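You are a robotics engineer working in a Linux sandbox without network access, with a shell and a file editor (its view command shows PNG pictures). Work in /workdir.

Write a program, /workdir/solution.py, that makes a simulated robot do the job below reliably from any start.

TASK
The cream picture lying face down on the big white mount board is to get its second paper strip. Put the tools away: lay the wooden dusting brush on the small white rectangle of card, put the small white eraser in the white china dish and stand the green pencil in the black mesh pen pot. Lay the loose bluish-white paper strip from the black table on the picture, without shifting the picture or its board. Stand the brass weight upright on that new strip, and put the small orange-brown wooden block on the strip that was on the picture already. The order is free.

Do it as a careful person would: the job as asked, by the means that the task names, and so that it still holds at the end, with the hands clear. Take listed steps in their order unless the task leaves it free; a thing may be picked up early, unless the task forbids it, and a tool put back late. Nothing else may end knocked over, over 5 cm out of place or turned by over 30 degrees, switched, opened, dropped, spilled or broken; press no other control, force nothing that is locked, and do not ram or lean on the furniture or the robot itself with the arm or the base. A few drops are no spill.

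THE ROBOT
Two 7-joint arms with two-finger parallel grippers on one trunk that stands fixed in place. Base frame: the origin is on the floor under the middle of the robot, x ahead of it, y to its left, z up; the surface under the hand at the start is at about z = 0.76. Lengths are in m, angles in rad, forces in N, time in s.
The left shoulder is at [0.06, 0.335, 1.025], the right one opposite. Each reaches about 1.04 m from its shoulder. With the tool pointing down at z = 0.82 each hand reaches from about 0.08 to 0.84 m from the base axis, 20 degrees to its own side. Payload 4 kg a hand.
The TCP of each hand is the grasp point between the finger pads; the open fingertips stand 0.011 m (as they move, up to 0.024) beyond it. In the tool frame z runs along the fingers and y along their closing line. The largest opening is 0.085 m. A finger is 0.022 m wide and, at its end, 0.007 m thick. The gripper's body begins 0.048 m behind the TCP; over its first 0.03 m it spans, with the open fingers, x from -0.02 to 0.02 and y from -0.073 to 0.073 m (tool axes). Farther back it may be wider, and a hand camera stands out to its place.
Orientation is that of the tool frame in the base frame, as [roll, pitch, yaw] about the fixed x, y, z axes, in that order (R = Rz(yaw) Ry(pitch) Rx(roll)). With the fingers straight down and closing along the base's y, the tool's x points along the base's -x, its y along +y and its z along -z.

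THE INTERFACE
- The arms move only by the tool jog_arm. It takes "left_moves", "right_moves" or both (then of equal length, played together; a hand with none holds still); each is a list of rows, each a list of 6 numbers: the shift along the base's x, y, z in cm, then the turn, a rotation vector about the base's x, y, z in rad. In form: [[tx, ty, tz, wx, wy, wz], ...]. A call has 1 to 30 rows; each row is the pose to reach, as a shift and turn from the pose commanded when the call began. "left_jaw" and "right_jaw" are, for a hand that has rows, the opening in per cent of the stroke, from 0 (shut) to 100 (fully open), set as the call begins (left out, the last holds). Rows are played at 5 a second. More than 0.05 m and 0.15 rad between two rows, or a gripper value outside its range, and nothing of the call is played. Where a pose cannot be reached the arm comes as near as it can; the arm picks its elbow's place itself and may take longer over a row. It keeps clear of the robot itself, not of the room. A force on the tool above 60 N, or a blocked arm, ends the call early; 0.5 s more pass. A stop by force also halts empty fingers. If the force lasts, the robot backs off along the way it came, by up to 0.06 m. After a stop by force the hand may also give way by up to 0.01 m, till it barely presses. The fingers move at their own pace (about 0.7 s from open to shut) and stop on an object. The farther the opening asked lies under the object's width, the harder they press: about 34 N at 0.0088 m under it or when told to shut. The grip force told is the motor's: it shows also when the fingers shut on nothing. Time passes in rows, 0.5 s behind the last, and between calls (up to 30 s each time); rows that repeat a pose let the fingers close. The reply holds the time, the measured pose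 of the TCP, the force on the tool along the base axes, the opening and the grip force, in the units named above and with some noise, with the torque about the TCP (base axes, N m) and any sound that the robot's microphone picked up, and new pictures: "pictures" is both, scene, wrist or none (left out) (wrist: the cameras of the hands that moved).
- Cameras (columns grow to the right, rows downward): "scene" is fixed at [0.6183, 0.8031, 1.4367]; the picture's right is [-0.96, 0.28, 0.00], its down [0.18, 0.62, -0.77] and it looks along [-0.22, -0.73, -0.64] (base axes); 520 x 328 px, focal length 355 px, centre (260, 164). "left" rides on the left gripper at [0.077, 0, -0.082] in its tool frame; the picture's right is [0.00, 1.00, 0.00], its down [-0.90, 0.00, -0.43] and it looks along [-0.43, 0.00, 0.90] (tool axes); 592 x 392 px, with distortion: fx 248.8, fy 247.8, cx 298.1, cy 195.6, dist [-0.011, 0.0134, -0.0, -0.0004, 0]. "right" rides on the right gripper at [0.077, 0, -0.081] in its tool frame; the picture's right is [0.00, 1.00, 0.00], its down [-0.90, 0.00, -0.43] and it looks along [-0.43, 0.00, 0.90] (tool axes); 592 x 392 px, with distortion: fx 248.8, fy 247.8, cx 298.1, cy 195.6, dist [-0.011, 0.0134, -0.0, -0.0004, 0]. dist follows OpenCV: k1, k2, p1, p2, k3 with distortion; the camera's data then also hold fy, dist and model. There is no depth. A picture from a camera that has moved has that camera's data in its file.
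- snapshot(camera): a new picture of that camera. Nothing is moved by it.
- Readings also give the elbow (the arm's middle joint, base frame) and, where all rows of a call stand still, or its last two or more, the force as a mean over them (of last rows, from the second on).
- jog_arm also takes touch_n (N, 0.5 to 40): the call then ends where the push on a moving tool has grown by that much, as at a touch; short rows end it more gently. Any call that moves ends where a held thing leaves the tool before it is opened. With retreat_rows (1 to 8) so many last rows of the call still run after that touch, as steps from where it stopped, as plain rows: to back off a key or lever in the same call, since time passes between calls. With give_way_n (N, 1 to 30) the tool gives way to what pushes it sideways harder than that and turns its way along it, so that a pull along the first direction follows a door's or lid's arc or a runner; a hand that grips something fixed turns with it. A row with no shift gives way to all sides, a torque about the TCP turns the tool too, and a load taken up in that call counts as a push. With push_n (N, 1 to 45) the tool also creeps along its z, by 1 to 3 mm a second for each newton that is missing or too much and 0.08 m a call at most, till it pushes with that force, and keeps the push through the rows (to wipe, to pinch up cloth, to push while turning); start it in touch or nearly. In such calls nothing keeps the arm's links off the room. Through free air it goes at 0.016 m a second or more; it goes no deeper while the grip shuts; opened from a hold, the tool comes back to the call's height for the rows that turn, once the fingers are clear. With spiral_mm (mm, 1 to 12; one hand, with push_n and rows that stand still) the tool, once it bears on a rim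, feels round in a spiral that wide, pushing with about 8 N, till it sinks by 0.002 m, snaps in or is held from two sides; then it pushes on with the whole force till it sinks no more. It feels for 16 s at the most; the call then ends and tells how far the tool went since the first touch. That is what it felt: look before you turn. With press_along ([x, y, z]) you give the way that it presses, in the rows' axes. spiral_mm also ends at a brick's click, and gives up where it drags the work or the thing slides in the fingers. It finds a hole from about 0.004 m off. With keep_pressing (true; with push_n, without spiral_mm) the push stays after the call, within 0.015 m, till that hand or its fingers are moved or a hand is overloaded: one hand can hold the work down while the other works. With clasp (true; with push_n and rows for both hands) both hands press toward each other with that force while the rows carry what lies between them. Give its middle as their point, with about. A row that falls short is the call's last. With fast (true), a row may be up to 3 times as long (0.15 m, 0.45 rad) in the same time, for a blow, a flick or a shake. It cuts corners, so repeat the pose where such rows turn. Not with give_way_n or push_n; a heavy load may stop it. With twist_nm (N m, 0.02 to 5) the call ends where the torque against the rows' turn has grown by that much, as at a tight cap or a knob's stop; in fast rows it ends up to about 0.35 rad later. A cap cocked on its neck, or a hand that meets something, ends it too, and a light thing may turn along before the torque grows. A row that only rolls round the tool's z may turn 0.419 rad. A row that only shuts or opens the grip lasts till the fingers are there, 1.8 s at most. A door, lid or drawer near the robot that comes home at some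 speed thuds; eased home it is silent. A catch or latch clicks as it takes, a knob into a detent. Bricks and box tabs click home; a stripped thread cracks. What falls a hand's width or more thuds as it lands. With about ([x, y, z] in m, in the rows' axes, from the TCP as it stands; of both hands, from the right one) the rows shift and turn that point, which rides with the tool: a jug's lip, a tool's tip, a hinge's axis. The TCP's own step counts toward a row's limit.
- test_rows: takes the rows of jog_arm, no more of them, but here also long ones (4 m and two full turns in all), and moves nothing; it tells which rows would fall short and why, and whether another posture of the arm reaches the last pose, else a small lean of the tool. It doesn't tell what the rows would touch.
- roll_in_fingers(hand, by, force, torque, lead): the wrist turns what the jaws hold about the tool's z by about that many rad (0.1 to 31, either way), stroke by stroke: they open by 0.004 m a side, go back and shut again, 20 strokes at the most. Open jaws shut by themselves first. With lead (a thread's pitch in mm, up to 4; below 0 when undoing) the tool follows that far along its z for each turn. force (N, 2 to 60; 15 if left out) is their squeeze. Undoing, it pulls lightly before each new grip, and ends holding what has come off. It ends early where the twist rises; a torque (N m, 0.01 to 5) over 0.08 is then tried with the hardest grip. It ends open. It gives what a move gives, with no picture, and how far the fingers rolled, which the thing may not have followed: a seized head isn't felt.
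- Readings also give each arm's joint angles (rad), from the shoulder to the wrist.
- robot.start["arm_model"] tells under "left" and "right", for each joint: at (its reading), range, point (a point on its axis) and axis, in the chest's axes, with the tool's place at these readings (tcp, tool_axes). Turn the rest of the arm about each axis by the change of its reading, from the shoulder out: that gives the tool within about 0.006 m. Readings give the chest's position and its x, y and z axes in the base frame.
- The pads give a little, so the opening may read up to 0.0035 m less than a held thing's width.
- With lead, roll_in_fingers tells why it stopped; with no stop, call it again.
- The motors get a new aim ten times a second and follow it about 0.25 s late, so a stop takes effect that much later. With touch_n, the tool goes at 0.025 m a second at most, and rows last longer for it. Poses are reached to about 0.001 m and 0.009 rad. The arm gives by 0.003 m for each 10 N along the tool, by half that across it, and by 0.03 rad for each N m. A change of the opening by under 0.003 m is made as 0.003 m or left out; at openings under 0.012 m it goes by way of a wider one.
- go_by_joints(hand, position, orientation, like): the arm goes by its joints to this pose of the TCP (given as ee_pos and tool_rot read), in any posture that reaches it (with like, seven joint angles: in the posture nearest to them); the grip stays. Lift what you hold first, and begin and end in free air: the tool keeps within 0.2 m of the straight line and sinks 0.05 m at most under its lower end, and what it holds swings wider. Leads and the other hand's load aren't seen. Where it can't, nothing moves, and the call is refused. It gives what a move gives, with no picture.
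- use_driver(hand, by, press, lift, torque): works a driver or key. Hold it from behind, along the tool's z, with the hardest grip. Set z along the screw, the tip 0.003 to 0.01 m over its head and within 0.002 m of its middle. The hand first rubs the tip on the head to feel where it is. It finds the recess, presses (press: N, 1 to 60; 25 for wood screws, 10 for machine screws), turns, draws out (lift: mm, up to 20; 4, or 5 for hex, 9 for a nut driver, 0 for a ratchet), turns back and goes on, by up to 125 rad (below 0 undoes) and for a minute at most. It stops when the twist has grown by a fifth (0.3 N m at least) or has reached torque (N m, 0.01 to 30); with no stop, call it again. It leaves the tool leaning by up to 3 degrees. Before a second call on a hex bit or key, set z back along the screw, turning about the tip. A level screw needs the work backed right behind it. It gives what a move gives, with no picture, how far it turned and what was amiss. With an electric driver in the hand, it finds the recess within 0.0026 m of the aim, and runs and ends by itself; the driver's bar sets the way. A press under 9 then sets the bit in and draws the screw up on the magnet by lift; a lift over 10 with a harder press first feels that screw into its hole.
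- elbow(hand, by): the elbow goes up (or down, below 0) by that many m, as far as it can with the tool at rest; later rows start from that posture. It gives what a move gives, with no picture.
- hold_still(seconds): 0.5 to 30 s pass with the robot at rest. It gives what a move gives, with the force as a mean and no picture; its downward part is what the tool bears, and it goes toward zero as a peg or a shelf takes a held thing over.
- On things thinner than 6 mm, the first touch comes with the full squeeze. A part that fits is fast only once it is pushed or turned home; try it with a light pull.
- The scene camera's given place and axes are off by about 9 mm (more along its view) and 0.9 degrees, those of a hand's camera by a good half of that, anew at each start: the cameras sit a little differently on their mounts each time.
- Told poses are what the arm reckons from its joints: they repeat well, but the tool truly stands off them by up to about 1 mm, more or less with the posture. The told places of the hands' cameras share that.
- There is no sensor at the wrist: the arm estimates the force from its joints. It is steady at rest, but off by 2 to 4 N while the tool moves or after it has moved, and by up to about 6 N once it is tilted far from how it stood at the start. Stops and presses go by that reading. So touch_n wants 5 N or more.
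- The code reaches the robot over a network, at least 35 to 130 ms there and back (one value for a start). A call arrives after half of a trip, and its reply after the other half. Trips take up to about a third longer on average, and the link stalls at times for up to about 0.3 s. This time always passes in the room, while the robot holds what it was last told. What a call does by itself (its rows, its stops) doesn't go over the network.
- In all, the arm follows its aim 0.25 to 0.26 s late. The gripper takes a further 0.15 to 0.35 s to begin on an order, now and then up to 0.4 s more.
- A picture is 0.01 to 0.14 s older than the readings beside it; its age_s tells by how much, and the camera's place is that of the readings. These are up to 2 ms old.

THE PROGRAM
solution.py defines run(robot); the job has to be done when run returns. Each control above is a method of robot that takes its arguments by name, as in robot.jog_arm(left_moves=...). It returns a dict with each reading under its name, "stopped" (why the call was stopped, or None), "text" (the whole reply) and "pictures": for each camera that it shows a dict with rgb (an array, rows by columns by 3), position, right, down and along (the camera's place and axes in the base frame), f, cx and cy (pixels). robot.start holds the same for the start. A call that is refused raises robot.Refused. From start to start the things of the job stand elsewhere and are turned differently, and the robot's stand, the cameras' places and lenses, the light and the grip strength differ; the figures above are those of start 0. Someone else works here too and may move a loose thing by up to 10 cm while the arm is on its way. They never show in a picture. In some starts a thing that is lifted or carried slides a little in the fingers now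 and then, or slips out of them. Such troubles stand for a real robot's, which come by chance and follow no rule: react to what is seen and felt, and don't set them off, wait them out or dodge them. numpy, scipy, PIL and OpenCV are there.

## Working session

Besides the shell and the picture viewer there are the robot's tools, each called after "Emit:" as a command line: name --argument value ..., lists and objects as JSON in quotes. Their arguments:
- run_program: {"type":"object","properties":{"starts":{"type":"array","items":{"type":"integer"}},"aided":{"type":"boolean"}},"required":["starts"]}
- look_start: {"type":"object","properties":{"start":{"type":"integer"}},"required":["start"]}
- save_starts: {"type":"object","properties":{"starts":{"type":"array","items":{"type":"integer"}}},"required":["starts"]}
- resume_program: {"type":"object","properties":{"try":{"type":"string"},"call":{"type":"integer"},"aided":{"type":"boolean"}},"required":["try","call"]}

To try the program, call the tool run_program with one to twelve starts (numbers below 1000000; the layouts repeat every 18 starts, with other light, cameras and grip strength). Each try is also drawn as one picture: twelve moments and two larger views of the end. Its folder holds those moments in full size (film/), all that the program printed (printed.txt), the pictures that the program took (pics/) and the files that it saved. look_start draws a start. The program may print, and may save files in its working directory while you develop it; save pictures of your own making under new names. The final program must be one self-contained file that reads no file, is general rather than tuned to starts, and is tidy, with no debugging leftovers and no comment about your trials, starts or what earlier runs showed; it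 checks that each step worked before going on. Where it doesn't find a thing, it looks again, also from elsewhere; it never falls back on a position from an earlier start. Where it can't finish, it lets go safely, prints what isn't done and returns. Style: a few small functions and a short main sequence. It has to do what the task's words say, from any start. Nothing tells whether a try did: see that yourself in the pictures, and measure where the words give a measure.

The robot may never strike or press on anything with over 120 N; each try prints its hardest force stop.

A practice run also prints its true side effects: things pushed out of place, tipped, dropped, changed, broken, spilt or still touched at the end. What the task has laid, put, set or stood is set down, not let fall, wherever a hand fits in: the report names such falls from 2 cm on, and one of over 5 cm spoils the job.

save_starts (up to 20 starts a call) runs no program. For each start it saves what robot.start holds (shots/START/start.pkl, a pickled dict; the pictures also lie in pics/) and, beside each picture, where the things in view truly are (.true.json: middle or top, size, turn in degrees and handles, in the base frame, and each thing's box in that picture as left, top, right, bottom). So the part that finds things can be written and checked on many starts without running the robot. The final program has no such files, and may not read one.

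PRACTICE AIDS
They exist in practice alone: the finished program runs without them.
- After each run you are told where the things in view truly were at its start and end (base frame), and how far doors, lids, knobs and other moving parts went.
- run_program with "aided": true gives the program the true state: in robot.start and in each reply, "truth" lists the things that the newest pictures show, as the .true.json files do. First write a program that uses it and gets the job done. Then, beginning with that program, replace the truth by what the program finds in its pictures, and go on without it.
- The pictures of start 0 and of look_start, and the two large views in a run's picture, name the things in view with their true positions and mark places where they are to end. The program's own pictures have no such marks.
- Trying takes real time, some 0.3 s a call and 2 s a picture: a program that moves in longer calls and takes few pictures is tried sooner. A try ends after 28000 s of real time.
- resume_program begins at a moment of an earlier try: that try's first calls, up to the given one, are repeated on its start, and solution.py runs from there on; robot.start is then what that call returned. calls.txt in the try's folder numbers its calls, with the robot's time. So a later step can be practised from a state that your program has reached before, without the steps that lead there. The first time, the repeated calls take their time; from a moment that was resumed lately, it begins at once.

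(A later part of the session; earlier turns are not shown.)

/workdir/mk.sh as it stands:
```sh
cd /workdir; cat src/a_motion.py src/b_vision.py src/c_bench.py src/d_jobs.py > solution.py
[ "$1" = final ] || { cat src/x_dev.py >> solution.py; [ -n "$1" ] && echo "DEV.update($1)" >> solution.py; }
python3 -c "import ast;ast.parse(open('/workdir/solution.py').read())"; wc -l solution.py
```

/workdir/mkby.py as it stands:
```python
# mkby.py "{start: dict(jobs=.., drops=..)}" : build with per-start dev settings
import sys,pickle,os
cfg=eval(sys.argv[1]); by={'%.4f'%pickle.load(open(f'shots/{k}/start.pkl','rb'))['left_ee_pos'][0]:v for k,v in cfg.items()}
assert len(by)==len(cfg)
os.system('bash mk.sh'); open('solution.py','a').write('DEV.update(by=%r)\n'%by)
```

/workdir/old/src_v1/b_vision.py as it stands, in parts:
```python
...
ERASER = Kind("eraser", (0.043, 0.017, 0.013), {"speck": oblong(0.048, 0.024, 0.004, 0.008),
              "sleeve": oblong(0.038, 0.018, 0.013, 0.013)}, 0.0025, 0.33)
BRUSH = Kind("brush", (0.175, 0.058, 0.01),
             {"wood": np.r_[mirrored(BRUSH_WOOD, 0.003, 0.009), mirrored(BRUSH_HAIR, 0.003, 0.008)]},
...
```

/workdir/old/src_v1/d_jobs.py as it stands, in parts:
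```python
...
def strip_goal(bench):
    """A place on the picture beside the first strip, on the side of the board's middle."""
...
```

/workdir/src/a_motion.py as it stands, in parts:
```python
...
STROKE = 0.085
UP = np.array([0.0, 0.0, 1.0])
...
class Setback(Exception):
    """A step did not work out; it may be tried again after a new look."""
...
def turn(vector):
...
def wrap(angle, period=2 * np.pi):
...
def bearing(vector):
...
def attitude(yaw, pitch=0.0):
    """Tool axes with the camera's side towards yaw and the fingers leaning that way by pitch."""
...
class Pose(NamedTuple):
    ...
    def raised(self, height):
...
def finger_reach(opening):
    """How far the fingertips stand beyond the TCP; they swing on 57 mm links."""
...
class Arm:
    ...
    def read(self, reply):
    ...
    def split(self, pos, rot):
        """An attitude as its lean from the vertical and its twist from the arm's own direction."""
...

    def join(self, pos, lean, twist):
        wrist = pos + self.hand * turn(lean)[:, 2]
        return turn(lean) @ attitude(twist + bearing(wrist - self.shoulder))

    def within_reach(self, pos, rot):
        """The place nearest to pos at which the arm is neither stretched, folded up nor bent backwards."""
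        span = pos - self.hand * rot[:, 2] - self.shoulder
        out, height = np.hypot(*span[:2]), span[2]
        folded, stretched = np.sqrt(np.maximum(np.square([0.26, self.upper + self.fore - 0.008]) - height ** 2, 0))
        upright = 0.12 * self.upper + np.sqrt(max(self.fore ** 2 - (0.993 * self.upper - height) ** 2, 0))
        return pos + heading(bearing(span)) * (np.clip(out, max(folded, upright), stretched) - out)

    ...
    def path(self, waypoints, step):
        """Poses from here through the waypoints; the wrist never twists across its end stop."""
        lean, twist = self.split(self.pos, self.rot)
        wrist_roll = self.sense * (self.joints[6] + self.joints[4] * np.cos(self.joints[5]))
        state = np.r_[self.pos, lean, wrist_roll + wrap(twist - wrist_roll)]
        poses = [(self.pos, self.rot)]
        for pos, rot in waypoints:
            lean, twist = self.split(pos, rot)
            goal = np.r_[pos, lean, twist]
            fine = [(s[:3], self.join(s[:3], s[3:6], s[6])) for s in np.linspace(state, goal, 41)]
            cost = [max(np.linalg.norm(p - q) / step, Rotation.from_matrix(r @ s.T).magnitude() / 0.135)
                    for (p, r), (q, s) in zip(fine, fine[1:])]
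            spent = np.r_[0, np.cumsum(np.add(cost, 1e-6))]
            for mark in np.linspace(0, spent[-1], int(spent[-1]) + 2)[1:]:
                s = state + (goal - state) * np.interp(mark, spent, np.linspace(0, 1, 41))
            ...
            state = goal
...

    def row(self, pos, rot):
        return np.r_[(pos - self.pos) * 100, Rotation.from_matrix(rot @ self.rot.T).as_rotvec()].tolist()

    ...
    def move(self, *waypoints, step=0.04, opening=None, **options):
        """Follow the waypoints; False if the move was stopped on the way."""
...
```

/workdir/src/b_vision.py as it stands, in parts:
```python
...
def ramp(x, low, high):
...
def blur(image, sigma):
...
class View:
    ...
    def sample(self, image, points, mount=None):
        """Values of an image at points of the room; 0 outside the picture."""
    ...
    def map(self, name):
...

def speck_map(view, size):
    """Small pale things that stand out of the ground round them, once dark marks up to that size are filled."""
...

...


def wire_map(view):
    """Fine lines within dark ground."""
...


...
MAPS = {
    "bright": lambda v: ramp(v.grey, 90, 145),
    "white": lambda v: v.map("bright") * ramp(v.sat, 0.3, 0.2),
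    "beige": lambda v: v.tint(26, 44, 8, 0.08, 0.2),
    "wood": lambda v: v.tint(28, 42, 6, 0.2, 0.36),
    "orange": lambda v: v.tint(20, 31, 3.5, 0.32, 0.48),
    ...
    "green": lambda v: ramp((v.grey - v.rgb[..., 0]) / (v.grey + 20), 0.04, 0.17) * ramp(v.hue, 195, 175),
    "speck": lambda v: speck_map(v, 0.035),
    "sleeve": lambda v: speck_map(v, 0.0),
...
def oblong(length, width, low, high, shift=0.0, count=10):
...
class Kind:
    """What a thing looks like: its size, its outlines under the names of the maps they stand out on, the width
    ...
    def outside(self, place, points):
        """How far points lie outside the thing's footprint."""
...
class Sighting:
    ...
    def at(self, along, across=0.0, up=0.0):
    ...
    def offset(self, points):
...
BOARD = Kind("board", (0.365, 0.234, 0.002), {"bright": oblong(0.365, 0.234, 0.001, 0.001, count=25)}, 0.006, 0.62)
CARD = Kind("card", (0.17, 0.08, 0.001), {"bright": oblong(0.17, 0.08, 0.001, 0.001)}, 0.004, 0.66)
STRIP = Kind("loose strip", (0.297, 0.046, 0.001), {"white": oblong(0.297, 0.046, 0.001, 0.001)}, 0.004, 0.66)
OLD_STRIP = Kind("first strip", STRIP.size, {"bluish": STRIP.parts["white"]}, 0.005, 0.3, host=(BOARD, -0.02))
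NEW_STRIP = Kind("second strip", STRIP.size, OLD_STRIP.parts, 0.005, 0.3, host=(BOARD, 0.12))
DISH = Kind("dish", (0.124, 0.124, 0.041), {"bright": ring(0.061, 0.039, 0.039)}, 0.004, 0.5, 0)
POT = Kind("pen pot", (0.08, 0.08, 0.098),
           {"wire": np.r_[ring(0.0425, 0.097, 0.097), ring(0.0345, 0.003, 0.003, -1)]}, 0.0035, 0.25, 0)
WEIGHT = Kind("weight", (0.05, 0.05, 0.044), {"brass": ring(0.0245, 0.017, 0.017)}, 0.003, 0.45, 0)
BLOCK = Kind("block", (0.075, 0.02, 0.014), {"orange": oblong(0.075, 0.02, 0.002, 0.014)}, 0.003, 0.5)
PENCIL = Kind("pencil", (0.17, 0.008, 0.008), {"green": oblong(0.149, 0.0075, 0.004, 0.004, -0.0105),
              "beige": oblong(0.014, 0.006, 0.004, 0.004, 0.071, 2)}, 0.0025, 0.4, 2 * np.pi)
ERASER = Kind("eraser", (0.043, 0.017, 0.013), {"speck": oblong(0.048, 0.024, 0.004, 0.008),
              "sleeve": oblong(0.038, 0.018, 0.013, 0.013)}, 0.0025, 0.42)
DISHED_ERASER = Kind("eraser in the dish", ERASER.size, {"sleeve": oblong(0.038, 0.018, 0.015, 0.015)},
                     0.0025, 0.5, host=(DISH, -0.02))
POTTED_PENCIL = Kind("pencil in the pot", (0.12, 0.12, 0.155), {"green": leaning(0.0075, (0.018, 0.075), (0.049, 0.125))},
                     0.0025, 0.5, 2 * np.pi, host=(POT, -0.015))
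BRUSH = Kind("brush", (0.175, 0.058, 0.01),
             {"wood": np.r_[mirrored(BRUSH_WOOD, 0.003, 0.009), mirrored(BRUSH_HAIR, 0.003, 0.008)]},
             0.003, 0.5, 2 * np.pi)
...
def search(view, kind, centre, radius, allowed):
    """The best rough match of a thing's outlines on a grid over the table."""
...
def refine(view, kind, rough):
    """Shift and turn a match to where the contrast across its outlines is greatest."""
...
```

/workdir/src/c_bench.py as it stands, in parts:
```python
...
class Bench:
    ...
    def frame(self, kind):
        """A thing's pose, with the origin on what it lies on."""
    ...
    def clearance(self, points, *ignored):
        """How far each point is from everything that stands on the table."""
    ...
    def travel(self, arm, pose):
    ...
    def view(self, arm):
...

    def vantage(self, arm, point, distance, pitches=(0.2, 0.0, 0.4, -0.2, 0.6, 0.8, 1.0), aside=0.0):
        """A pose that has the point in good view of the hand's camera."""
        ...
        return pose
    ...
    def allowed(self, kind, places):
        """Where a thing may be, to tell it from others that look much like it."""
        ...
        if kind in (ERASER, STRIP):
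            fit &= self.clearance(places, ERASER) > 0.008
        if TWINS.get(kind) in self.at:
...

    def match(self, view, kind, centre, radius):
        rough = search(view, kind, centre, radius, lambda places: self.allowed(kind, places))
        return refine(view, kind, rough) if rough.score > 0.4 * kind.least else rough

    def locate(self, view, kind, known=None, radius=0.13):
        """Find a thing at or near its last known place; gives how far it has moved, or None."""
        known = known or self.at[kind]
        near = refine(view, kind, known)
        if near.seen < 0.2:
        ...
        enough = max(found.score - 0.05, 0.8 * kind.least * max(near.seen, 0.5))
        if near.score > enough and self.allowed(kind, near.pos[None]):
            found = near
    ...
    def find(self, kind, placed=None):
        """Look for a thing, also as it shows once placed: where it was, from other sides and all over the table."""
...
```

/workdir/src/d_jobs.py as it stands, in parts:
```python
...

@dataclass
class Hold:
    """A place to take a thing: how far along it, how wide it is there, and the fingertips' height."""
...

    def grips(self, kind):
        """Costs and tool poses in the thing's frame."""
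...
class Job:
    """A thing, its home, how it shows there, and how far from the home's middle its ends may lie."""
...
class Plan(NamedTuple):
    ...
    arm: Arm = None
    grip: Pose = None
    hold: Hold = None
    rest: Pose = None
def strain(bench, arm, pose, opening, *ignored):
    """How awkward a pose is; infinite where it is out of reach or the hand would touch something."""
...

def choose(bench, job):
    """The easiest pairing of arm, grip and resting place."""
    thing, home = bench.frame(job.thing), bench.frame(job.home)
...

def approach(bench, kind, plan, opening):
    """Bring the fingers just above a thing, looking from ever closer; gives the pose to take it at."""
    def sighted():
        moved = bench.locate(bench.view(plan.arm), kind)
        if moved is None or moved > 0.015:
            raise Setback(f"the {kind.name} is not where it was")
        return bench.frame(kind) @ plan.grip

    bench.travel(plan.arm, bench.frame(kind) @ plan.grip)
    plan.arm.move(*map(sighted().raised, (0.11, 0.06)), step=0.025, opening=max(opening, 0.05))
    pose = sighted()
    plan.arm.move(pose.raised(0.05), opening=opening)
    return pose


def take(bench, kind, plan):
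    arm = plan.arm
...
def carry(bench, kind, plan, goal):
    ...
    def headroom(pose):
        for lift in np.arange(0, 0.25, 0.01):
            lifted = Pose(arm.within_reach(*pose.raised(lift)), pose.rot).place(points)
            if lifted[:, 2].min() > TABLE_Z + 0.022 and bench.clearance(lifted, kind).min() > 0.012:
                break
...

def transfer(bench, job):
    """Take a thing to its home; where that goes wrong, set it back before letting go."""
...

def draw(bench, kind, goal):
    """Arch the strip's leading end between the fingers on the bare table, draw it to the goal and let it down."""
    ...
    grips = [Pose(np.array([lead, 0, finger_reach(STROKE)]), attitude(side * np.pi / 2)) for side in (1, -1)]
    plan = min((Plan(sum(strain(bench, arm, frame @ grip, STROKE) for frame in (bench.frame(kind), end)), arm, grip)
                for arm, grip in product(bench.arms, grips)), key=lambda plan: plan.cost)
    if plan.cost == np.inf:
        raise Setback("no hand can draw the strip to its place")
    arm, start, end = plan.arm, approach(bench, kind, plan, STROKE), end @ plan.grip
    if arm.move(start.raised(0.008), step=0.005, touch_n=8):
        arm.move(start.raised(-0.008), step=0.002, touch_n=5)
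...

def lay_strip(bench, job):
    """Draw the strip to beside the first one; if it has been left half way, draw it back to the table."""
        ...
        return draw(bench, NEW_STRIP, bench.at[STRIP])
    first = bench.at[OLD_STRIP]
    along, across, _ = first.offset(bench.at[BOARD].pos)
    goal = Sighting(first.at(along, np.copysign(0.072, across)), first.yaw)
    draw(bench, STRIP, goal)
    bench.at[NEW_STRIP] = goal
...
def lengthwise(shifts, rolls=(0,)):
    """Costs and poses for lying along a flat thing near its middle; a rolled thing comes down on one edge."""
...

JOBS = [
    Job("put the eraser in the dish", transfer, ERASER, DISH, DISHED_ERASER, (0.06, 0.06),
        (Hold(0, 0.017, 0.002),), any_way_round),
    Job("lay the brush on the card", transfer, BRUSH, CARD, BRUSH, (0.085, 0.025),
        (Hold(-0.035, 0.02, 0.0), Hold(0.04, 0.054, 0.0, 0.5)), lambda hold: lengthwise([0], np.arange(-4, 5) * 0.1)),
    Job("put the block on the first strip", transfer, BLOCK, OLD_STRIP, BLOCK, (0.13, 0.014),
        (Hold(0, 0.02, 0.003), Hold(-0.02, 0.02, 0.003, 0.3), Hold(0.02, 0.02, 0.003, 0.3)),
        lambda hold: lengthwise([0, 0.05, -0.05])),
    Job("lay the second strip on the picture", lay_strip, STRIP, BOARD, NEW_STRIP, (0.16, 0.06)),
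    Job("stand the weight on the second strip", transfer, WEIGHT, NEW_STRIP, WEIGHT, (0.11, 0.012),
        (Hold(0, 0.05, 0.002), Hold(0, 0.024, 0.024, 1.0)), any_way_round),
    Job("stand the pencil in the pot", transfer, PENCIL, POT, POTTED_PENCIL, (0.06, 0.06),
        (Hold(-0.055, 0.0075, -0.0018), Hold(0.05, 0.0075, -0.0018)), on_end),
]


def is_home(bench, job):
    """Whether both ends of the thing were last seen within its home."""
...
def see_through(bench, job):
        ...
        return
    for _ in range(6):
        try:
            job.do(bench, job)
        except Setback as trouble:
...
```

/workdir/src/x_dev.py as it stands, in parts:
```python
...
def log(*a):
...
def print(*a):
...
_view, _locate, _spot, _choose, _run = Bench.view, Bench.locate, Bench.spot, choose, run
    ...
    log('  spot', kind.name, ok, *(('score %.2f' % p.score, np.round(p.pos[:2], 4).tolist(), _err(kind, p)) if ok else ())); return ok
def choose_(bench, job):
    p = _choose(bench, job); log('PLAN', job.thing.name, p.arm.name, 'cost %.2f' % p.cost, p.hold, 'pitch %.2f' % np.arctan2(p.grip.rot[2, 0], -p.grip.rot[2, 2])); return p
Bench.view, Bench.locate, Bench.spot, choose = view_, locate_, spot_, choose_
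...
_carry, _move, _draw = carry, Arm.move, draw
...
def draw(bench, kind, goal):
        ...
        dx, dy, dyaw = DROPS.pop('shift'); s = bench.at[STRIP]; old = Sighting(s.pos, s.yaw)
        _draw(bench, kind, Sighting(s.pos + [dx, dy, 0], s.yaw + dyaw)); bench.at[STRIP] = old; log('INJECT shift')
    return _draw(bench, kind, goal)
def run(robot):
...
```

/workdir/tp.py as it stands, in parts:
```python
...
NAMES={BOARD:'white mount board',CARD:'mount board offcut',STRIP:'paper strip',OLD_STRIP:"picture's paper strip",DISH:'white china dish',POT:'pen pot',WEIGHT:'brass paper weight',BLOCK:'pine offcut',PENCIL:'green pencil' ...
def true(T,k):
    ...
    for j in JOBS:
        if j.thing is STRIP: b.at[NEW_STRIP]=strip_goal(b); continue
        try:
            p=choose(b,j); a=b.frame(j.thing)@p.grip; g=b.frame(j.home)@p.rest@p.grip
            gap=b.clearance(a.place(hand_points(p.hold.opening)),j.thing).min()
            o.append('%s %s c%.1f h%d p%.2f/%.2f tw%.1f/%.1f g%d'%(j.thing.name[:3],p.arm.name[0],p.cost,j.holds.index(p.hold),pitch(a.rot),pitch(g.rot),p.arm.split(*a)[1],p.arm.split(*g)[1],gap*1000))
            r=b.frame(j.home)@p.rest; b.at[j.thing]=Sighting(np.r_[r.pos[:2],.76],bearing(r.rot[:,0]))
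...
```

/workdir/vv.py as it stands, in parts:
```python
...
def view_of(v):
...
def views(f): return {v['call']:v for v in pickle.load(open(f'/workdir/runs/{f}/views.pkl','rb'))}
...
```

```bash
cd /workdir && cat > te.py <<'E'
from vv import *
from tp import true,NAMES
import glob
def marks(view,size,lo,hi,sig):
    shade=np.log(blur(view.grey,0.0004/view.pixel)+20)
    win=cv2.getStructuringElement(cv2.MORPH_ELLIPSE,(max(int(size/view.pixel)|1,3),)*2)
    return ramp(blur(cv2.morphologyEx(shade,cv2.MORPH_BLACKHAT,win),sig/view.pixel),lo,hi)*ramp(view.grey,50,80)*ramp(view.sat,0.42,0.32)
MAPS['print']=lambda v:marks(v,0.006,0.02,0.1,0.0015)
MAPS['print2']=lambda v:marks(v,0.012,0.03,0.12,0.0015)
MAPS['sl2']=lambda v:v.map('sleeve')*ramp(blur(v.map('print2'),0.003/v.pixel),0.05,0.3)
sp,sl=ERASER.parts['speck'],ERASER.parts['sleeve']
K={'now':ERASER.parts,
 'p':dict(speck=sp,sleeve=sl,print=oblong(0.03,0.014,0.013,0.013)),
 'p2':dict(speck=sp,sleeve=sl,print2=sp),
 'p2s':dict(sleeve=sl,print2=sp)}
if __name__=='__main__':
  R={k:[] for k in K}
  for f in sorted(glob.glob('runs/01[035]_*'))+glob.glob('runs/009*'):
    V=views(f[5:])
    for c,v in V.items():
      if c<10 or c>34 or 'eraser' not in v['truth'] or v['load'] or 'board' not in v['at'] or 'brush' not in v['at']: continue
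      T=v['truth']; e=true(T,ERASER); br=true(T,BRUSH); b=true(T,BOARD)
      if BOARD.outside(b,e.pos)>0: continue
      w=view_of(v)
      if w.sample(w.clear,e.pos[None])[0]<1 or np.linalg.norm((e.pos-w.eye)[:2])>0.2: continue
      ok=lambda q:(BOARD.outside(b,q)<0.02)&(BRUSH.outside(br,q)>0.008)
      for n,parts in K.items():
        k=Kind('e',ERASER.size,parts,0.0025,0.2)
        t=refine(w,k,e); d=refine(w,k,search(w,k,e.pos,0.13,ok)); fl=refine(w,k,search(w,k,e.pos,0.13,lambda q:ok(q)&(np.linalg.norm(q-e.pos,axis=-1)>0.04)))
        o=e.offset(d.pos)*1e3
        R[n].append((t.score,fl.score if np.linalg.norm(fl.pos-e.pos)>0.025 else 0,abs(o[0]),abs(o[1]),abs(np.degrees(wrap(d.yaw-e.yaw,np.pi))),c,f))
  for n,r in R.items():
    a=np.array([x[:5] for x in r]); print(n,len(a),'true min/med',np.round([a[:,0].min(),np.median(a[:,0])],2),'false max',a[:,1].max().round(2),'along',np.round(np.percentile(a[:,2],[50,90,100]),1),'across',np.round(np.percentile(a[:,3],[50,90,100]),1),'yaw',np.round(np.percentile(a[:,4],[50,90,100])),[(x[6][9:],x[5]) for x in r if x[4]>15 or x[3]>5])
E
time python3 te.py
```

```text
now 35 true min/med [0.36 0.46] false max 0.43 along [ 2.   4.3 14.6] across [1.1 1.9 8.6] yaw [ 2.  4. 87.] [('start4', 21), ('start15', 20)]
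p 35 true min/med [0.24 0.32] false max 0.19 along [ 1.6  7.3 10.4] across [1.6 4.9 8.6] yaw [ 3. 11. 87.] [('start15', 18), ('start15', 20), ('start8', 19), ('start8', 21)]
p2 35 true min/med [0.34 0.45] false max 0.45 along [1.9 3.8 5.1] across [1.1 1.9 5.2] yaw [ 2.  4. 11.] [('start8', 21)]
p2s 35 true min/med [0.3  0.46] false max 0.42 along [2.4 4.1 5.4] across [0.9 1.7 2.2] yaw [1. 3. 3.] []
real	0m20.840s
user	0m20.352s
sys	0m0.424s
```

```bash
cd /workdir && cat > te2.py <<'E'
from te import *
k=Kind('e',ERASER.size,K['p2s'],0.0025,0.2)
out={}
for f in sorted(glob.glob('runs/01[035]_*'))+glob.glob('runs/009*'):
    for c,v in views(f[5:]).items():
      if c<3 or c>66 or 'eraser' not in v['truth'] or v['load'] or 'dish' not in v['at'] or 'flat dusting brush' not in v['truth']: continue
      T=v['truth']; e=true(T,ERASER); br=true(T,BRUSH); b=true(T,BOARD); d=true(T,DISH)
      w=view_of(v)
      if w.sample(w.clear,e.pos[None])[0]<1 or np.linalg.norm((e.pos-w.eye)[:2])>0.15: continue
      where='dish' if DISH.outside(d,e.pos)<0 else 'board' if BOARD.outside(b,e.pos)<0 else 'table'
      t=refine(w,k,e)
      ok=lambda q:(BRUSH.outside(br,q)>0.008)&(np.linalg.norm(q-e.pos,axis=-1)>0.04)&((DISH.outside(d,q)>0.008)|(DISH.outside(d,q)<-0.025))&(q[...,0]<b.pos[0]+0.14)&(q[...,1]<b.pos[1]+0.22)
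      fl=refine(w,k,search(w,k,e.pos,0.2,ok))
      out.setdefault(where,[]).append('%.2f/%.2f'%(t.score,fl.score)+('(%s#%d %.2f,%.2f)'%(f[9:],c,*(fl.pos-b.pos)[:2]) if fl.score>0.3 else ''))
for k_,o in out.items(): print(k_,' '.join(o))
E
python3 te2.py
```

```text
board 0.50/0.19 0.51/0.09 0.55/0.28 0.54/0.10 0.41/0.01 0.38/0.15 0.45/0.10 0.43/0.10 0.49/0.26 0.41/0.14 0.55/0.02 0.56/0.12 0.47/0.19 0.53/0.02 0.50/0.16 0.51/0.10 0.50/0.28 0.41/0.07 0.43/0.14 0.43/0.14 0.47/0.11 0.52/0.14 0.46/0.14 0.40/0.06 0.42/0.15 0.42/0.15 0.49/0.16 0.49/0.02 0.47/0.15 0.42/0.10 0.43/0.21 0.48/0.15 0.50/0.14 0.49/0.02 0.49/0.16 0.50/0.16 0.49/0.11 0.49/0.15 0.38/0.14 0.30/0.14 0.43/0.01 0.38/0.42(start0#21 -0.03,0.04)
dish 0.46/0.20 0.47/0.16 0.45/0.03 0.38/0.18 0.35/0.06 0.37/0.14 0.35/0.13 0.36/0.18 0.44/0.15 0.45/0.15 0.46/0.24 0.46/0.13 0.36/0.19 0.36/0.12 0.36/0.19 0.34/0.19 0.30/0.16 0.33/0.17 0.29/0.18 0.35/0.19 0.34/0.19 0.39/0.14 0.41/0.05 0.38/0.18 0.39/0.17 0.36/0.15
table 0.43/0.19 0.40/0.13 0.36/0.14
```

```bash
cd /workdir && python3 - <<'E'
def sub(f, a, b):
    s=open(f).read(); assert s.count(a)==1,(f,a,s.count(a)); open(f,'w').write(s.replace(a,b))
def between(f, a, b, new):
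    s=open(f).read(); i=s.index(a); j=s.index(b,i); open(f,'w').write(s[:i]+new+s[j:])
A,B,C,D=('src/'+n for n in('a_motion.py','b_vision.py','c_bench.py','d_jobs.py'))
between(A,'    def join(self','    def within_reach','''    def join(self, state):
        """The pose within reach for a place, a lean and a twist."""
        pos, lean, twist = state[:3], turn(state[3:6]), state[6]
        rot = lean @ attitude(twist + bearing(pos + self.hand * lean[:, 2] - self.shoulder))
        return Pose(self.within_reach(pos, rot), rot)

''')
between(A,'        poses = [(self.pos, self.rot)]','    def row(','''        poses = []
        for pos, rot in waypoints:
            goal = np.hstack([pos, *self.split(pos, rot)])
            fine = [self.join(between) for between in np.linspace(state, goal, 41)]
            cost = [max(np.linalg.norm(p - q) / step, Rotation.from_matrix(r @ s.T).magnitude() / 0.135)
                    for (p, r), (q, s) in zip(fine, fine[1:])]
            spent = np.r_[0, np.cumsum(np.add(cost, 1e-6))]
            marks = np.interp(np.linspace(0, spent[-1], int(spent[-1]) + 2)[1:], spent, np.linspace(0, 1, 41))
            poses += [self.join(state + (goal - state) * mark) for mark in marks]
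            state = goal
        return poses

''')
between(B,'def speck_map','def wire_map','''def relief_map(view, operation, size, grain):
    """How much paler (top hat) or darker (black hat) colourless features under that size are than their ground."""
    window = cv2.getStructuringElement(cv2.MORPH_ELLIPSE, (int(np.clip(size / view.pixel, 3, 81)) | 1,) * 2)
    relief = cv2.morphologyEx(np.log(blur(view.grey, grain / view.pixel) + 20), operation, window)
    return relief * (view.grey > 65) * ramp(view.sat, 0.42, 0.32)


''')
between(B,'    "speck": lambda','    "wire"','''    "sleeve": lambda v: ramp(relief_map(v, cv2.MORPH_TOPHAT, 0.03, 0.0007), 0.06, 0.18),
    "print": lambda v: ramp(blur(relief_map(v, cv2.MORPH_BLACKHAT, 0.012, 0.0004), 0.0015 / v.pixel), 0.03, 0.12),
''')
sub(B,'{"speck": oblong(0.048','{"print": oblong(0.048')
sub(B,'0.0025, 0.42)\n','0.0025, 0.33)\n')
sub(B,'host=(POT, -0.015)','host=(POT, 0.01)')
sub(C,'pitches=(0.2, 0.0, 0.4, -0.2, 0.6, 0.8, 1.0)','pitches=(0.2, 0.0, 0.4, -0.2, 0.6, -0.4, 0.8, -0.6, 1.0)')
between(C,'    def match(','    def locate(','''    def match(self, view, kind, centre, radius):
        found = search(view, kind, centre, radius, lambda places: self.allowed(kind, places))
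        if found.score > 0.4 * kind.least:
            found = refine(view, kind, found)
            found.score *= self.allowed(kind, found.pos[None])[0]
        return found

''')
sub(C,'self.clearance(places, ERASER) > 0.008','self.clearance(places, ERASER) > 0.004')
sub(C,'self.allowed(kind, near.pos[None]):','self.allowed(kind, near.pos[None])[0]:')
between(D,'    def grips(self','@dataclass\nclass Job','''    def grips(self, kind, tilt):
        """Costs and tool poses in the thing's frame: for taking it with a sideways tilt, and once it is held."""
        tilted = Pose(UP * abs(tilt) * self.opening / 2, turn([tilt, 0, 0]))
        for yaw, pitch in product(np.arange(0, 6.28, np.pi if kind.period else np.pi / 8), np.arange(-6, 7) * 0.13):
            rot = attitude(yaw, pitch)
            tips = [self.along, 0, self.tips + 0.011 * abs(np.sin(pitch)) + 0.004 * np.cos(pitch)]
            grip = Pose(tips - rot[:, 2] * (finger_reach(self.width) - 0.004), rot)
            yield self.cost + abs(pitch) + pitch ** 2, tilted @ grip, grip


''')
sub(D,'    grip: Pose = None\n','    pick: Pose = None\n    grip: Pose = None\n')
between(D,'def choose(','def approach','''def choose(bench, job, whim):
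    """The easiest pairing of arm, grip and resting place; whim varies the choice where it keeps failing."""
    thing, home = bench.frame(job.thing), bench.frame(job.home)
    ignored = [job.thing, DISH] if job.home is DISH else [job.thing]
    best = Plan(np.inf)
    for tilt in (0, 0.1, -0.1, 0.2, -0.2, 0.3, -0.3) if job.thing.period else (0,):
        plans = [Plan(cost + whim * np.random.rand() + strain(bench, arm, thing @ pick, hold.opening, job.thing),
                      arm, pick, grip, hold)
                 for arm, hold in product(bench.arms, job.holds) for cost, pick, grip in hold.grips(job.thing, tilt)]
        for plan in sorted(plans, key=lambda plan: plan.cost):
            for cost, rest in job.rests(plan.hold):
                if plan.cost + cost < best.cost:
                    cost += plan.cost + strain(bench, plan.arm, home @ rest @ plan.grip, plan.hold.opening, *ignored)
                    best = plan._replace(cost=cost, rest=rest) if cost < best.cost else best
        if best.arm:
            return best
    raise Setback(f"no hand can take the {job.thing.name} to the {job.home.name}")


''')
between(D,'    def sighted():','def take(','''    def sighted():
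        moved = 0 if kind is NEW_STRIP else bench.locate(bench.view(plan.arm), kind)
        if moved is None or moved > 0.015:
            raise Setback(f"the {kind.name} is not where it was")
        return bench.frame(kind) @ plan.pick

    bench.travel(plan.arm, bench.frame(kind) @ plan.pick)
    plan.arm.move(*map(sighted().raised, (0.11, 0.06)), step=0.025, opening=max(opening, 0.05))
    pose = sighted()
    plan.arm.move(pose.raised(0.05), opening=opening)
    return pose


''')
sub(D,'np.arange(0, 0.25, 0.01)','np.arange(0, 0.25, 0.004)')
sub(D,'kind).min() > 0.012','kind).min() > 0.01')
sub(D,'def transfer(bench, job):','def transfer(bench, job, whim):')
sub(D,'choose(bench, job)\n','choose(bench, job, whim)\n')
sub(D,'def draw(bench, kind, goal):','def draw(bench, kind, goal, whim):')
between(D,'    plan = min((Plan(sum','    if plan.cost == np.inf','''    plan = min((Plan(whim * np.random.rand() + strain(bench, arm, bench.frame(kind) @ grip, STROKE)
                     + strain(bench, arm, end @ grip, STROKE), arm, grip)
                for arm, grip in product(bench.arms, grips)), key=lambda plan: plan.cost)
''')
sub(D,'end @ plan.grip\n','end @ plan.pick\n')
between(D,'def lay_strip','    first = bench','''def lay_strip(bench, job, whim):
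    """Draw the strip to beside the first one; if it has been left half way, first draw it back to the table."""
    if NEW_STRIP in bench.at:
        draw(bench, NEW_STRIP, bench.at[STRIP], whim)
        del bench.at[NEW_STRIP]
        bench.find(STRIP)
''')
sub(D,'draw(bench, STRIP, goal)','draw(bench, STRIP, goal, whim)')
between(D,'JOBS = [','def is_home','''JOBS = [
    Job("lay the brush on the card", transfer, BRUSH, CARD, BRUSH, (0.085, 0.025),
        (Hold(-0.035, 0.02, 0.002), Hold(0.04, 0.054, 0.002, 0.5)), lambda hold: lengthwise([0], np.arange(-4, 5) * 0.1)),
    Job("put the eraser in the dish", transfer, ERASER, DISH, DISHED_ERASER, (0.06, 0.06),
        (Hold(0, 0.017, 0.0035),), any_way_round),
    Job("put the block on the first strip", transfer, BLOCK, OLD_STRIP, BLOCK, (0.13, 0.014),
        (Hold(0, 0.02, 0.004), Hold(-0.02, 0.02, 0.004, 0.3), Hold(0.02, 0.02, 0.004, 0.3)),
        lambda hold: lengthwise([0, 0.05, -0.05])),
    Job("lay the second strip on the picture", lay_strip, STRIP, BOARD, NEW_STRIP, (0.215, 0.07)),
    Job("stand the weight on the second strip", transfer, WEIGHT, NEW_STRIP, WEIGHT, (0.11, 0.012),
        (Hold(0, 0.05, 0.004), Hold(0, 0.024, 0.024, 1.0)), any_way_round),
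    Job("stand the pencil in the pot", transfer, PENCIL, POT, POTTED_PENCIL, (0.06, 0.06),
        (Hold(-0.055, 0.0075, -0.0018), Hold(0.05, 0.0075, -0.0018)), on_end),
]


''')
sub(D,'''    for _ in range(6):
        try:
            job.do(bench, job)''','''    for whim in (0, 0, 0, 0.5, 0.5, 1, 1):
        try:
            job.do(bench, job, whim)''')
X='src/x_dev.py'
sub(X,'def choose_(bench, job):\n    p = _choose(bench, job);','def choose_(bench, job, whim):\n    p = _choose(bench, job, whim);')
sub(X,"'pitch %.2f' % np.arctan2(p.grip.rot[2, 0], -p.grip.rot[2, 2]))","'pitch %.2f' % np.arctan2(p.grip.rot[2, 0], -p.grip.rot[2, 2]), 'tilt %.2f' % p.pick.rot[2, 1])")
s=open(X).read().replace('def draw(bench, kind, goal):','def draw(bench, kind, goal, whim):').replace('s.yaw + dyaw))','s.yaw + dyaw), 0)').replace('return _draw(bench, kind, goal)','return _draw(bench, kind, goal, whim)'); open(X,'w').write(s)
s=open('tp.py').read().replace('choose(b,j)','choose(b,j,0)').replace('a=b.frame(j.thing)@p.grip','a=b.frame(j.thing)@p.pick').replace("gap*1000))","gap*1000)+(' T%.1f'%p.pick.rot[2,1] if abs(p.pick.rot[2,1])>.01 else ''))").replace('b.at[NEW_STRIP]=strip_goal(b)','f=b.at[OLD_STRIP]; al,ac,_=f.offset(b.at[BOARD].pos); b.at[NEW_STRIP]=Sighting(f.at(al,np.copysign(.072,ac)),f.yaw)').replace('tw%.1f/%.1f ','').replace('p.arm.split(*a)[1],p.arm.split(*g)[1],',''); open('tp.py','w').write(s)
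E
bash mk.sh; cat > te2.py <<'E'
from vv import *
from tp import true
import glob
out={}
for f in sorted(glob.glob('runs/01[035]_*'))+glob.glob('runs/009*'):
    for c,v in views(f[5:]).items():
      if c<3 or c>66 or 'eraser' not in v['truth'] or v['load'] or 'dish' not in v['at'] or 'flat dusting brush' not in v['truth']: continue
      T=v['truth']; e=true(T,ERASER); b=true(T,BOARD); d=true(T,DISH)
      w=view_of(v)
      if w.sample(w.clear,e.pos[None])[0]<1 or np.linalg.norm((e.pos-w.eye)[:2])>0.15: continue
      where='dish' if DISH.outside(d,e.pos)<0 else 'board' if BOARD.outside(b,e.pos)<0 else 'table'
      t=refine(w,DISHED_ERASER if where=='dish' else ERASER,e)
      out.setdefault(where,[]).append((t.score,*np.abs(e.offset(t.pos)[:2])*1e3,abs(np.degrees(t.yaw-e.yaw))))
for k,o in out.items(): print(k,len(o),np.round(np.percentile(o,[0,10,50,100],axis=0).T,2).tolist())
E
python3 te2.py; python3 tp.py $(seq 0 17)
```

```text
1083 solution.py
board 42 [[0.31, 0.4, 0.48, 0.56], [0.65, 1.27, 2.51, 5.38], [0.0, 0.2, 0.91, 2.22], [0.03, 0.25, 0.94, 3.67]]
dish 26 [[0.45, 0.45, 0.55, 0.69], [0.21, 0.63, 2.64, 5.47], [0.21, 0.36, 1.66, 2.44], [0.22, 0.33, 1.34, 4.94]]
table 3 [[0.33, 0.34, 0.38, 0.41], [0.22, 0.24, 0.3, 0.31], [0.76, 0.85, 1.2, 1.59], [0.9, 0.91, 0.93, 1.39]]
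0 bru l c0.5 h0 p-0.13/-0.13 g39 | era r c0.7 h0 p0.00/0.00 g132 | blo l c1.8 h0 p0.39/0.39 g5 | wei l c0.9 h0 p0.00/0.00 g15 | pen l c0.3 h0 p0.00/-1.22 g87 1s
1 bru l c0.2 h0 p0.00/0.00 g59 | era r c0.8 h0 p0.00/0.00 g84 | blo l c0.9 h0 p0.00/0.00 g11 | wei l c0.6 h0 p0.00/0.00 g46 | pen l c0.4 h0 p0.00/1.22 g56 1s
2 bru l c0.2 h0 p0.00/0.00 g46 | era l c0.7 h0 p0.00/0.00 g147 | blo l c1.3 h2 p0.00/0.00 g5 | wei l c0.5 h0 p0.00/0.00 g32 | pen l c0.4 h1 p0.00/1.22 g66 1s
3 bru l c0.3 h0 p0.00/0.00 g30 | era r c0.7 h0 p0.00/0.00 g111 | blo l c0.5 h0 p0.00/0.00 g35 | wei l c0.6 h0 p0.00/0.00 g55 | pen l c0.9 h1 p-0.13/1.09 g11 2s
4 bru l c0.4 h0 p-0.13/-0.13 g28 | era r c0.6 h0 p0.00/0.00 g135 | blo l c0.7 h0 p0.00/0.00 g29 | wei l c0.7 h0 p0.00/0.00 g55 | pen l c0.4 h1 p0.00/-1.22 g52 2s
5 bru l c0.9 h0 p0.00/0.00 g49 | era r c0.7 h0 p0.00/0.00 g124 | blo l c0.5 h0 p0.00/0.00 g44 | wei l c0.8 h0 p0.00/0.00 g18 | pen l c0.4 h1 p0.00/1.22 g63 1s
6 bru l c0.4 h0 p-0.13/-0.13 g57 | era r c0.5 h0 p0.00/0.00 g106 | blo l c0.7 h0 p0.00/0.00 g18 | wei r c0.8 h0 p0.00/0.00 g55 | pen l c0.5 h0 p0.00/1.22 g37 2s
7 bru l c0.1 h0 p0.00/0.00 g75 | era l c0.7 h0 p0.00/0.00 g111 | blo l c0.5 h0 p0.00/0.00 g25 | wei l c0.5 h0 p0.00/0.00 g55 | pen l c0.4 h0 p0.00/-1.22 g52 1s
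8 bru l c1.2 h0 p0.00/0.00 g46 | era r c0.7 h0 p0.00/0.00 g72 | blo l c0.5 h0 p0.00/0.00 g28 | wei l c0.5 h0 p0.00/0.00 g55 | pen l c0.4 h1 p0.00/-1.22 g74 1s
9 bru l c0.7 h0 p-0.13/-0.13 g55 | era r c0.6 h0 p0.00/0.00 g88 | blo l c0.6 h0 p0.00/0.00 g65 | wei l c0.6 h0 p0.00/0.00 g32 | pen l c0.3 h0 p0.00/-1.22 g74 1s
10 bru l c0.6 h0 p-0.26/-0.26 g49 | era l c0.7 h0 p0.00/0.00 g119 | blo l c0.3 h0 p0.00/0.00 g62 | wei l c0.4 h0 p0.00/0.00 g55 | pen l c0.3 h0 p0.00/1.22 g74 1s
11 bru l c1.3 h0 p0.00/0.00 g58 | era r c0.7 h0 p0.00/0.00 g82 | blo l c0.8 h0 p0.00/0.00 g40 | wei l c0.6 h0 p0.00/0.00 g38 | pen l c0.4 h0 p0.00/-1.22 g71 1s
12 bru l c0.3 h0 p-0.13/-0.13 g44 | era r c0.7 h0 p0.00/0.00 g95 | blo l c0.4 h0 p0.00/0.00 g68 | wei l c0.5 h0 p0.00/0.00 g55 | pen l c0.3 h0 p0.00/1.22 g52 1s
13 bru l c0.3 h0 p-0.13/-0.13 g57 | era r c0.8 h0 p-0.13/-0.13 g116 | blo l c1.3 h2 p-0.13/-0.13 g10 | wei l c0.7 h0 p0.00/0.00 g34 | pen l c0.5 h1 p0.00/-1.22 g26 1s
14 bru l c0.8 h0 p0.00/0.00 g58 | era l c0.7 h0 p0.00/0.00 g75 | blo l c0.3 h0 p0.00/0.00 g64 | wei l c0.4 h0 p0.00/0.00 g50 | pen l c0.3 h0 p0.00/1.22 g59 1s
15 bru l c0.5 h0 p0.00/0.00 g60 | era l c0.7 h0 p0.00/0.00 g144 | blo l c0.7 h0 p-0.13/-0.13 g15 | wei l c0.5 h0 p0.00/0.00 g49 | pen l c0.4 h0 p0.00/-1.22 g56 1s
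16 bru l c1.3 h0 p0.13/0.13 g74 | era r c0.6 h0 p0.00/0.00 g169 | blo l c0.3 h0 p0.00/0.00 g64 | wei l c0.9 h0 p-0.13/-0.13 g19 | pen l c0.7 h1 p0.00/-1.22 g20 1s
17 bru l c1.1 h0 p0.26/0.26 g37 | era r c1.0 h0 p0.26/0.26 g97 | blo l c0.5 h0 p0.00/0.00 g46 | wei l c0.7 h0 p0.00/0.00 g16 | pen l c0.4 h1 p0.00/1.22 g77 1s
```

```bash
cd /workdir && sed -i 's/Pose(UP \* abs(tilt) \* self.opening \/ 2, turn/Pose(UP * abs(tilt) * 0.008, turn/; s/(0, 0.1, -0.1, 0.2, -0.2, 0.3, -0.3)/(0, 0.08, -0.08, 0.16, -0.16)/' src/d_jobs.py && sed -i 's/0.0025, 0.33)/0.0025, 0.3)/' src/b_vision.py && python3 mkby.py "{12:dict(drops={'strip':[0.4],'eraser':[0.6]}),13:dict(drops={'brush':[0.1]}),15:dict(drops={'eraser':[0.15],'weight':[0.7],'pencil':[0.7]}),16:dict(drops={'brush':[0.85],'block':[0.8],'strip':[0.15],'pencil':[0.3]})}"
```

```text
1083 solution.py
```

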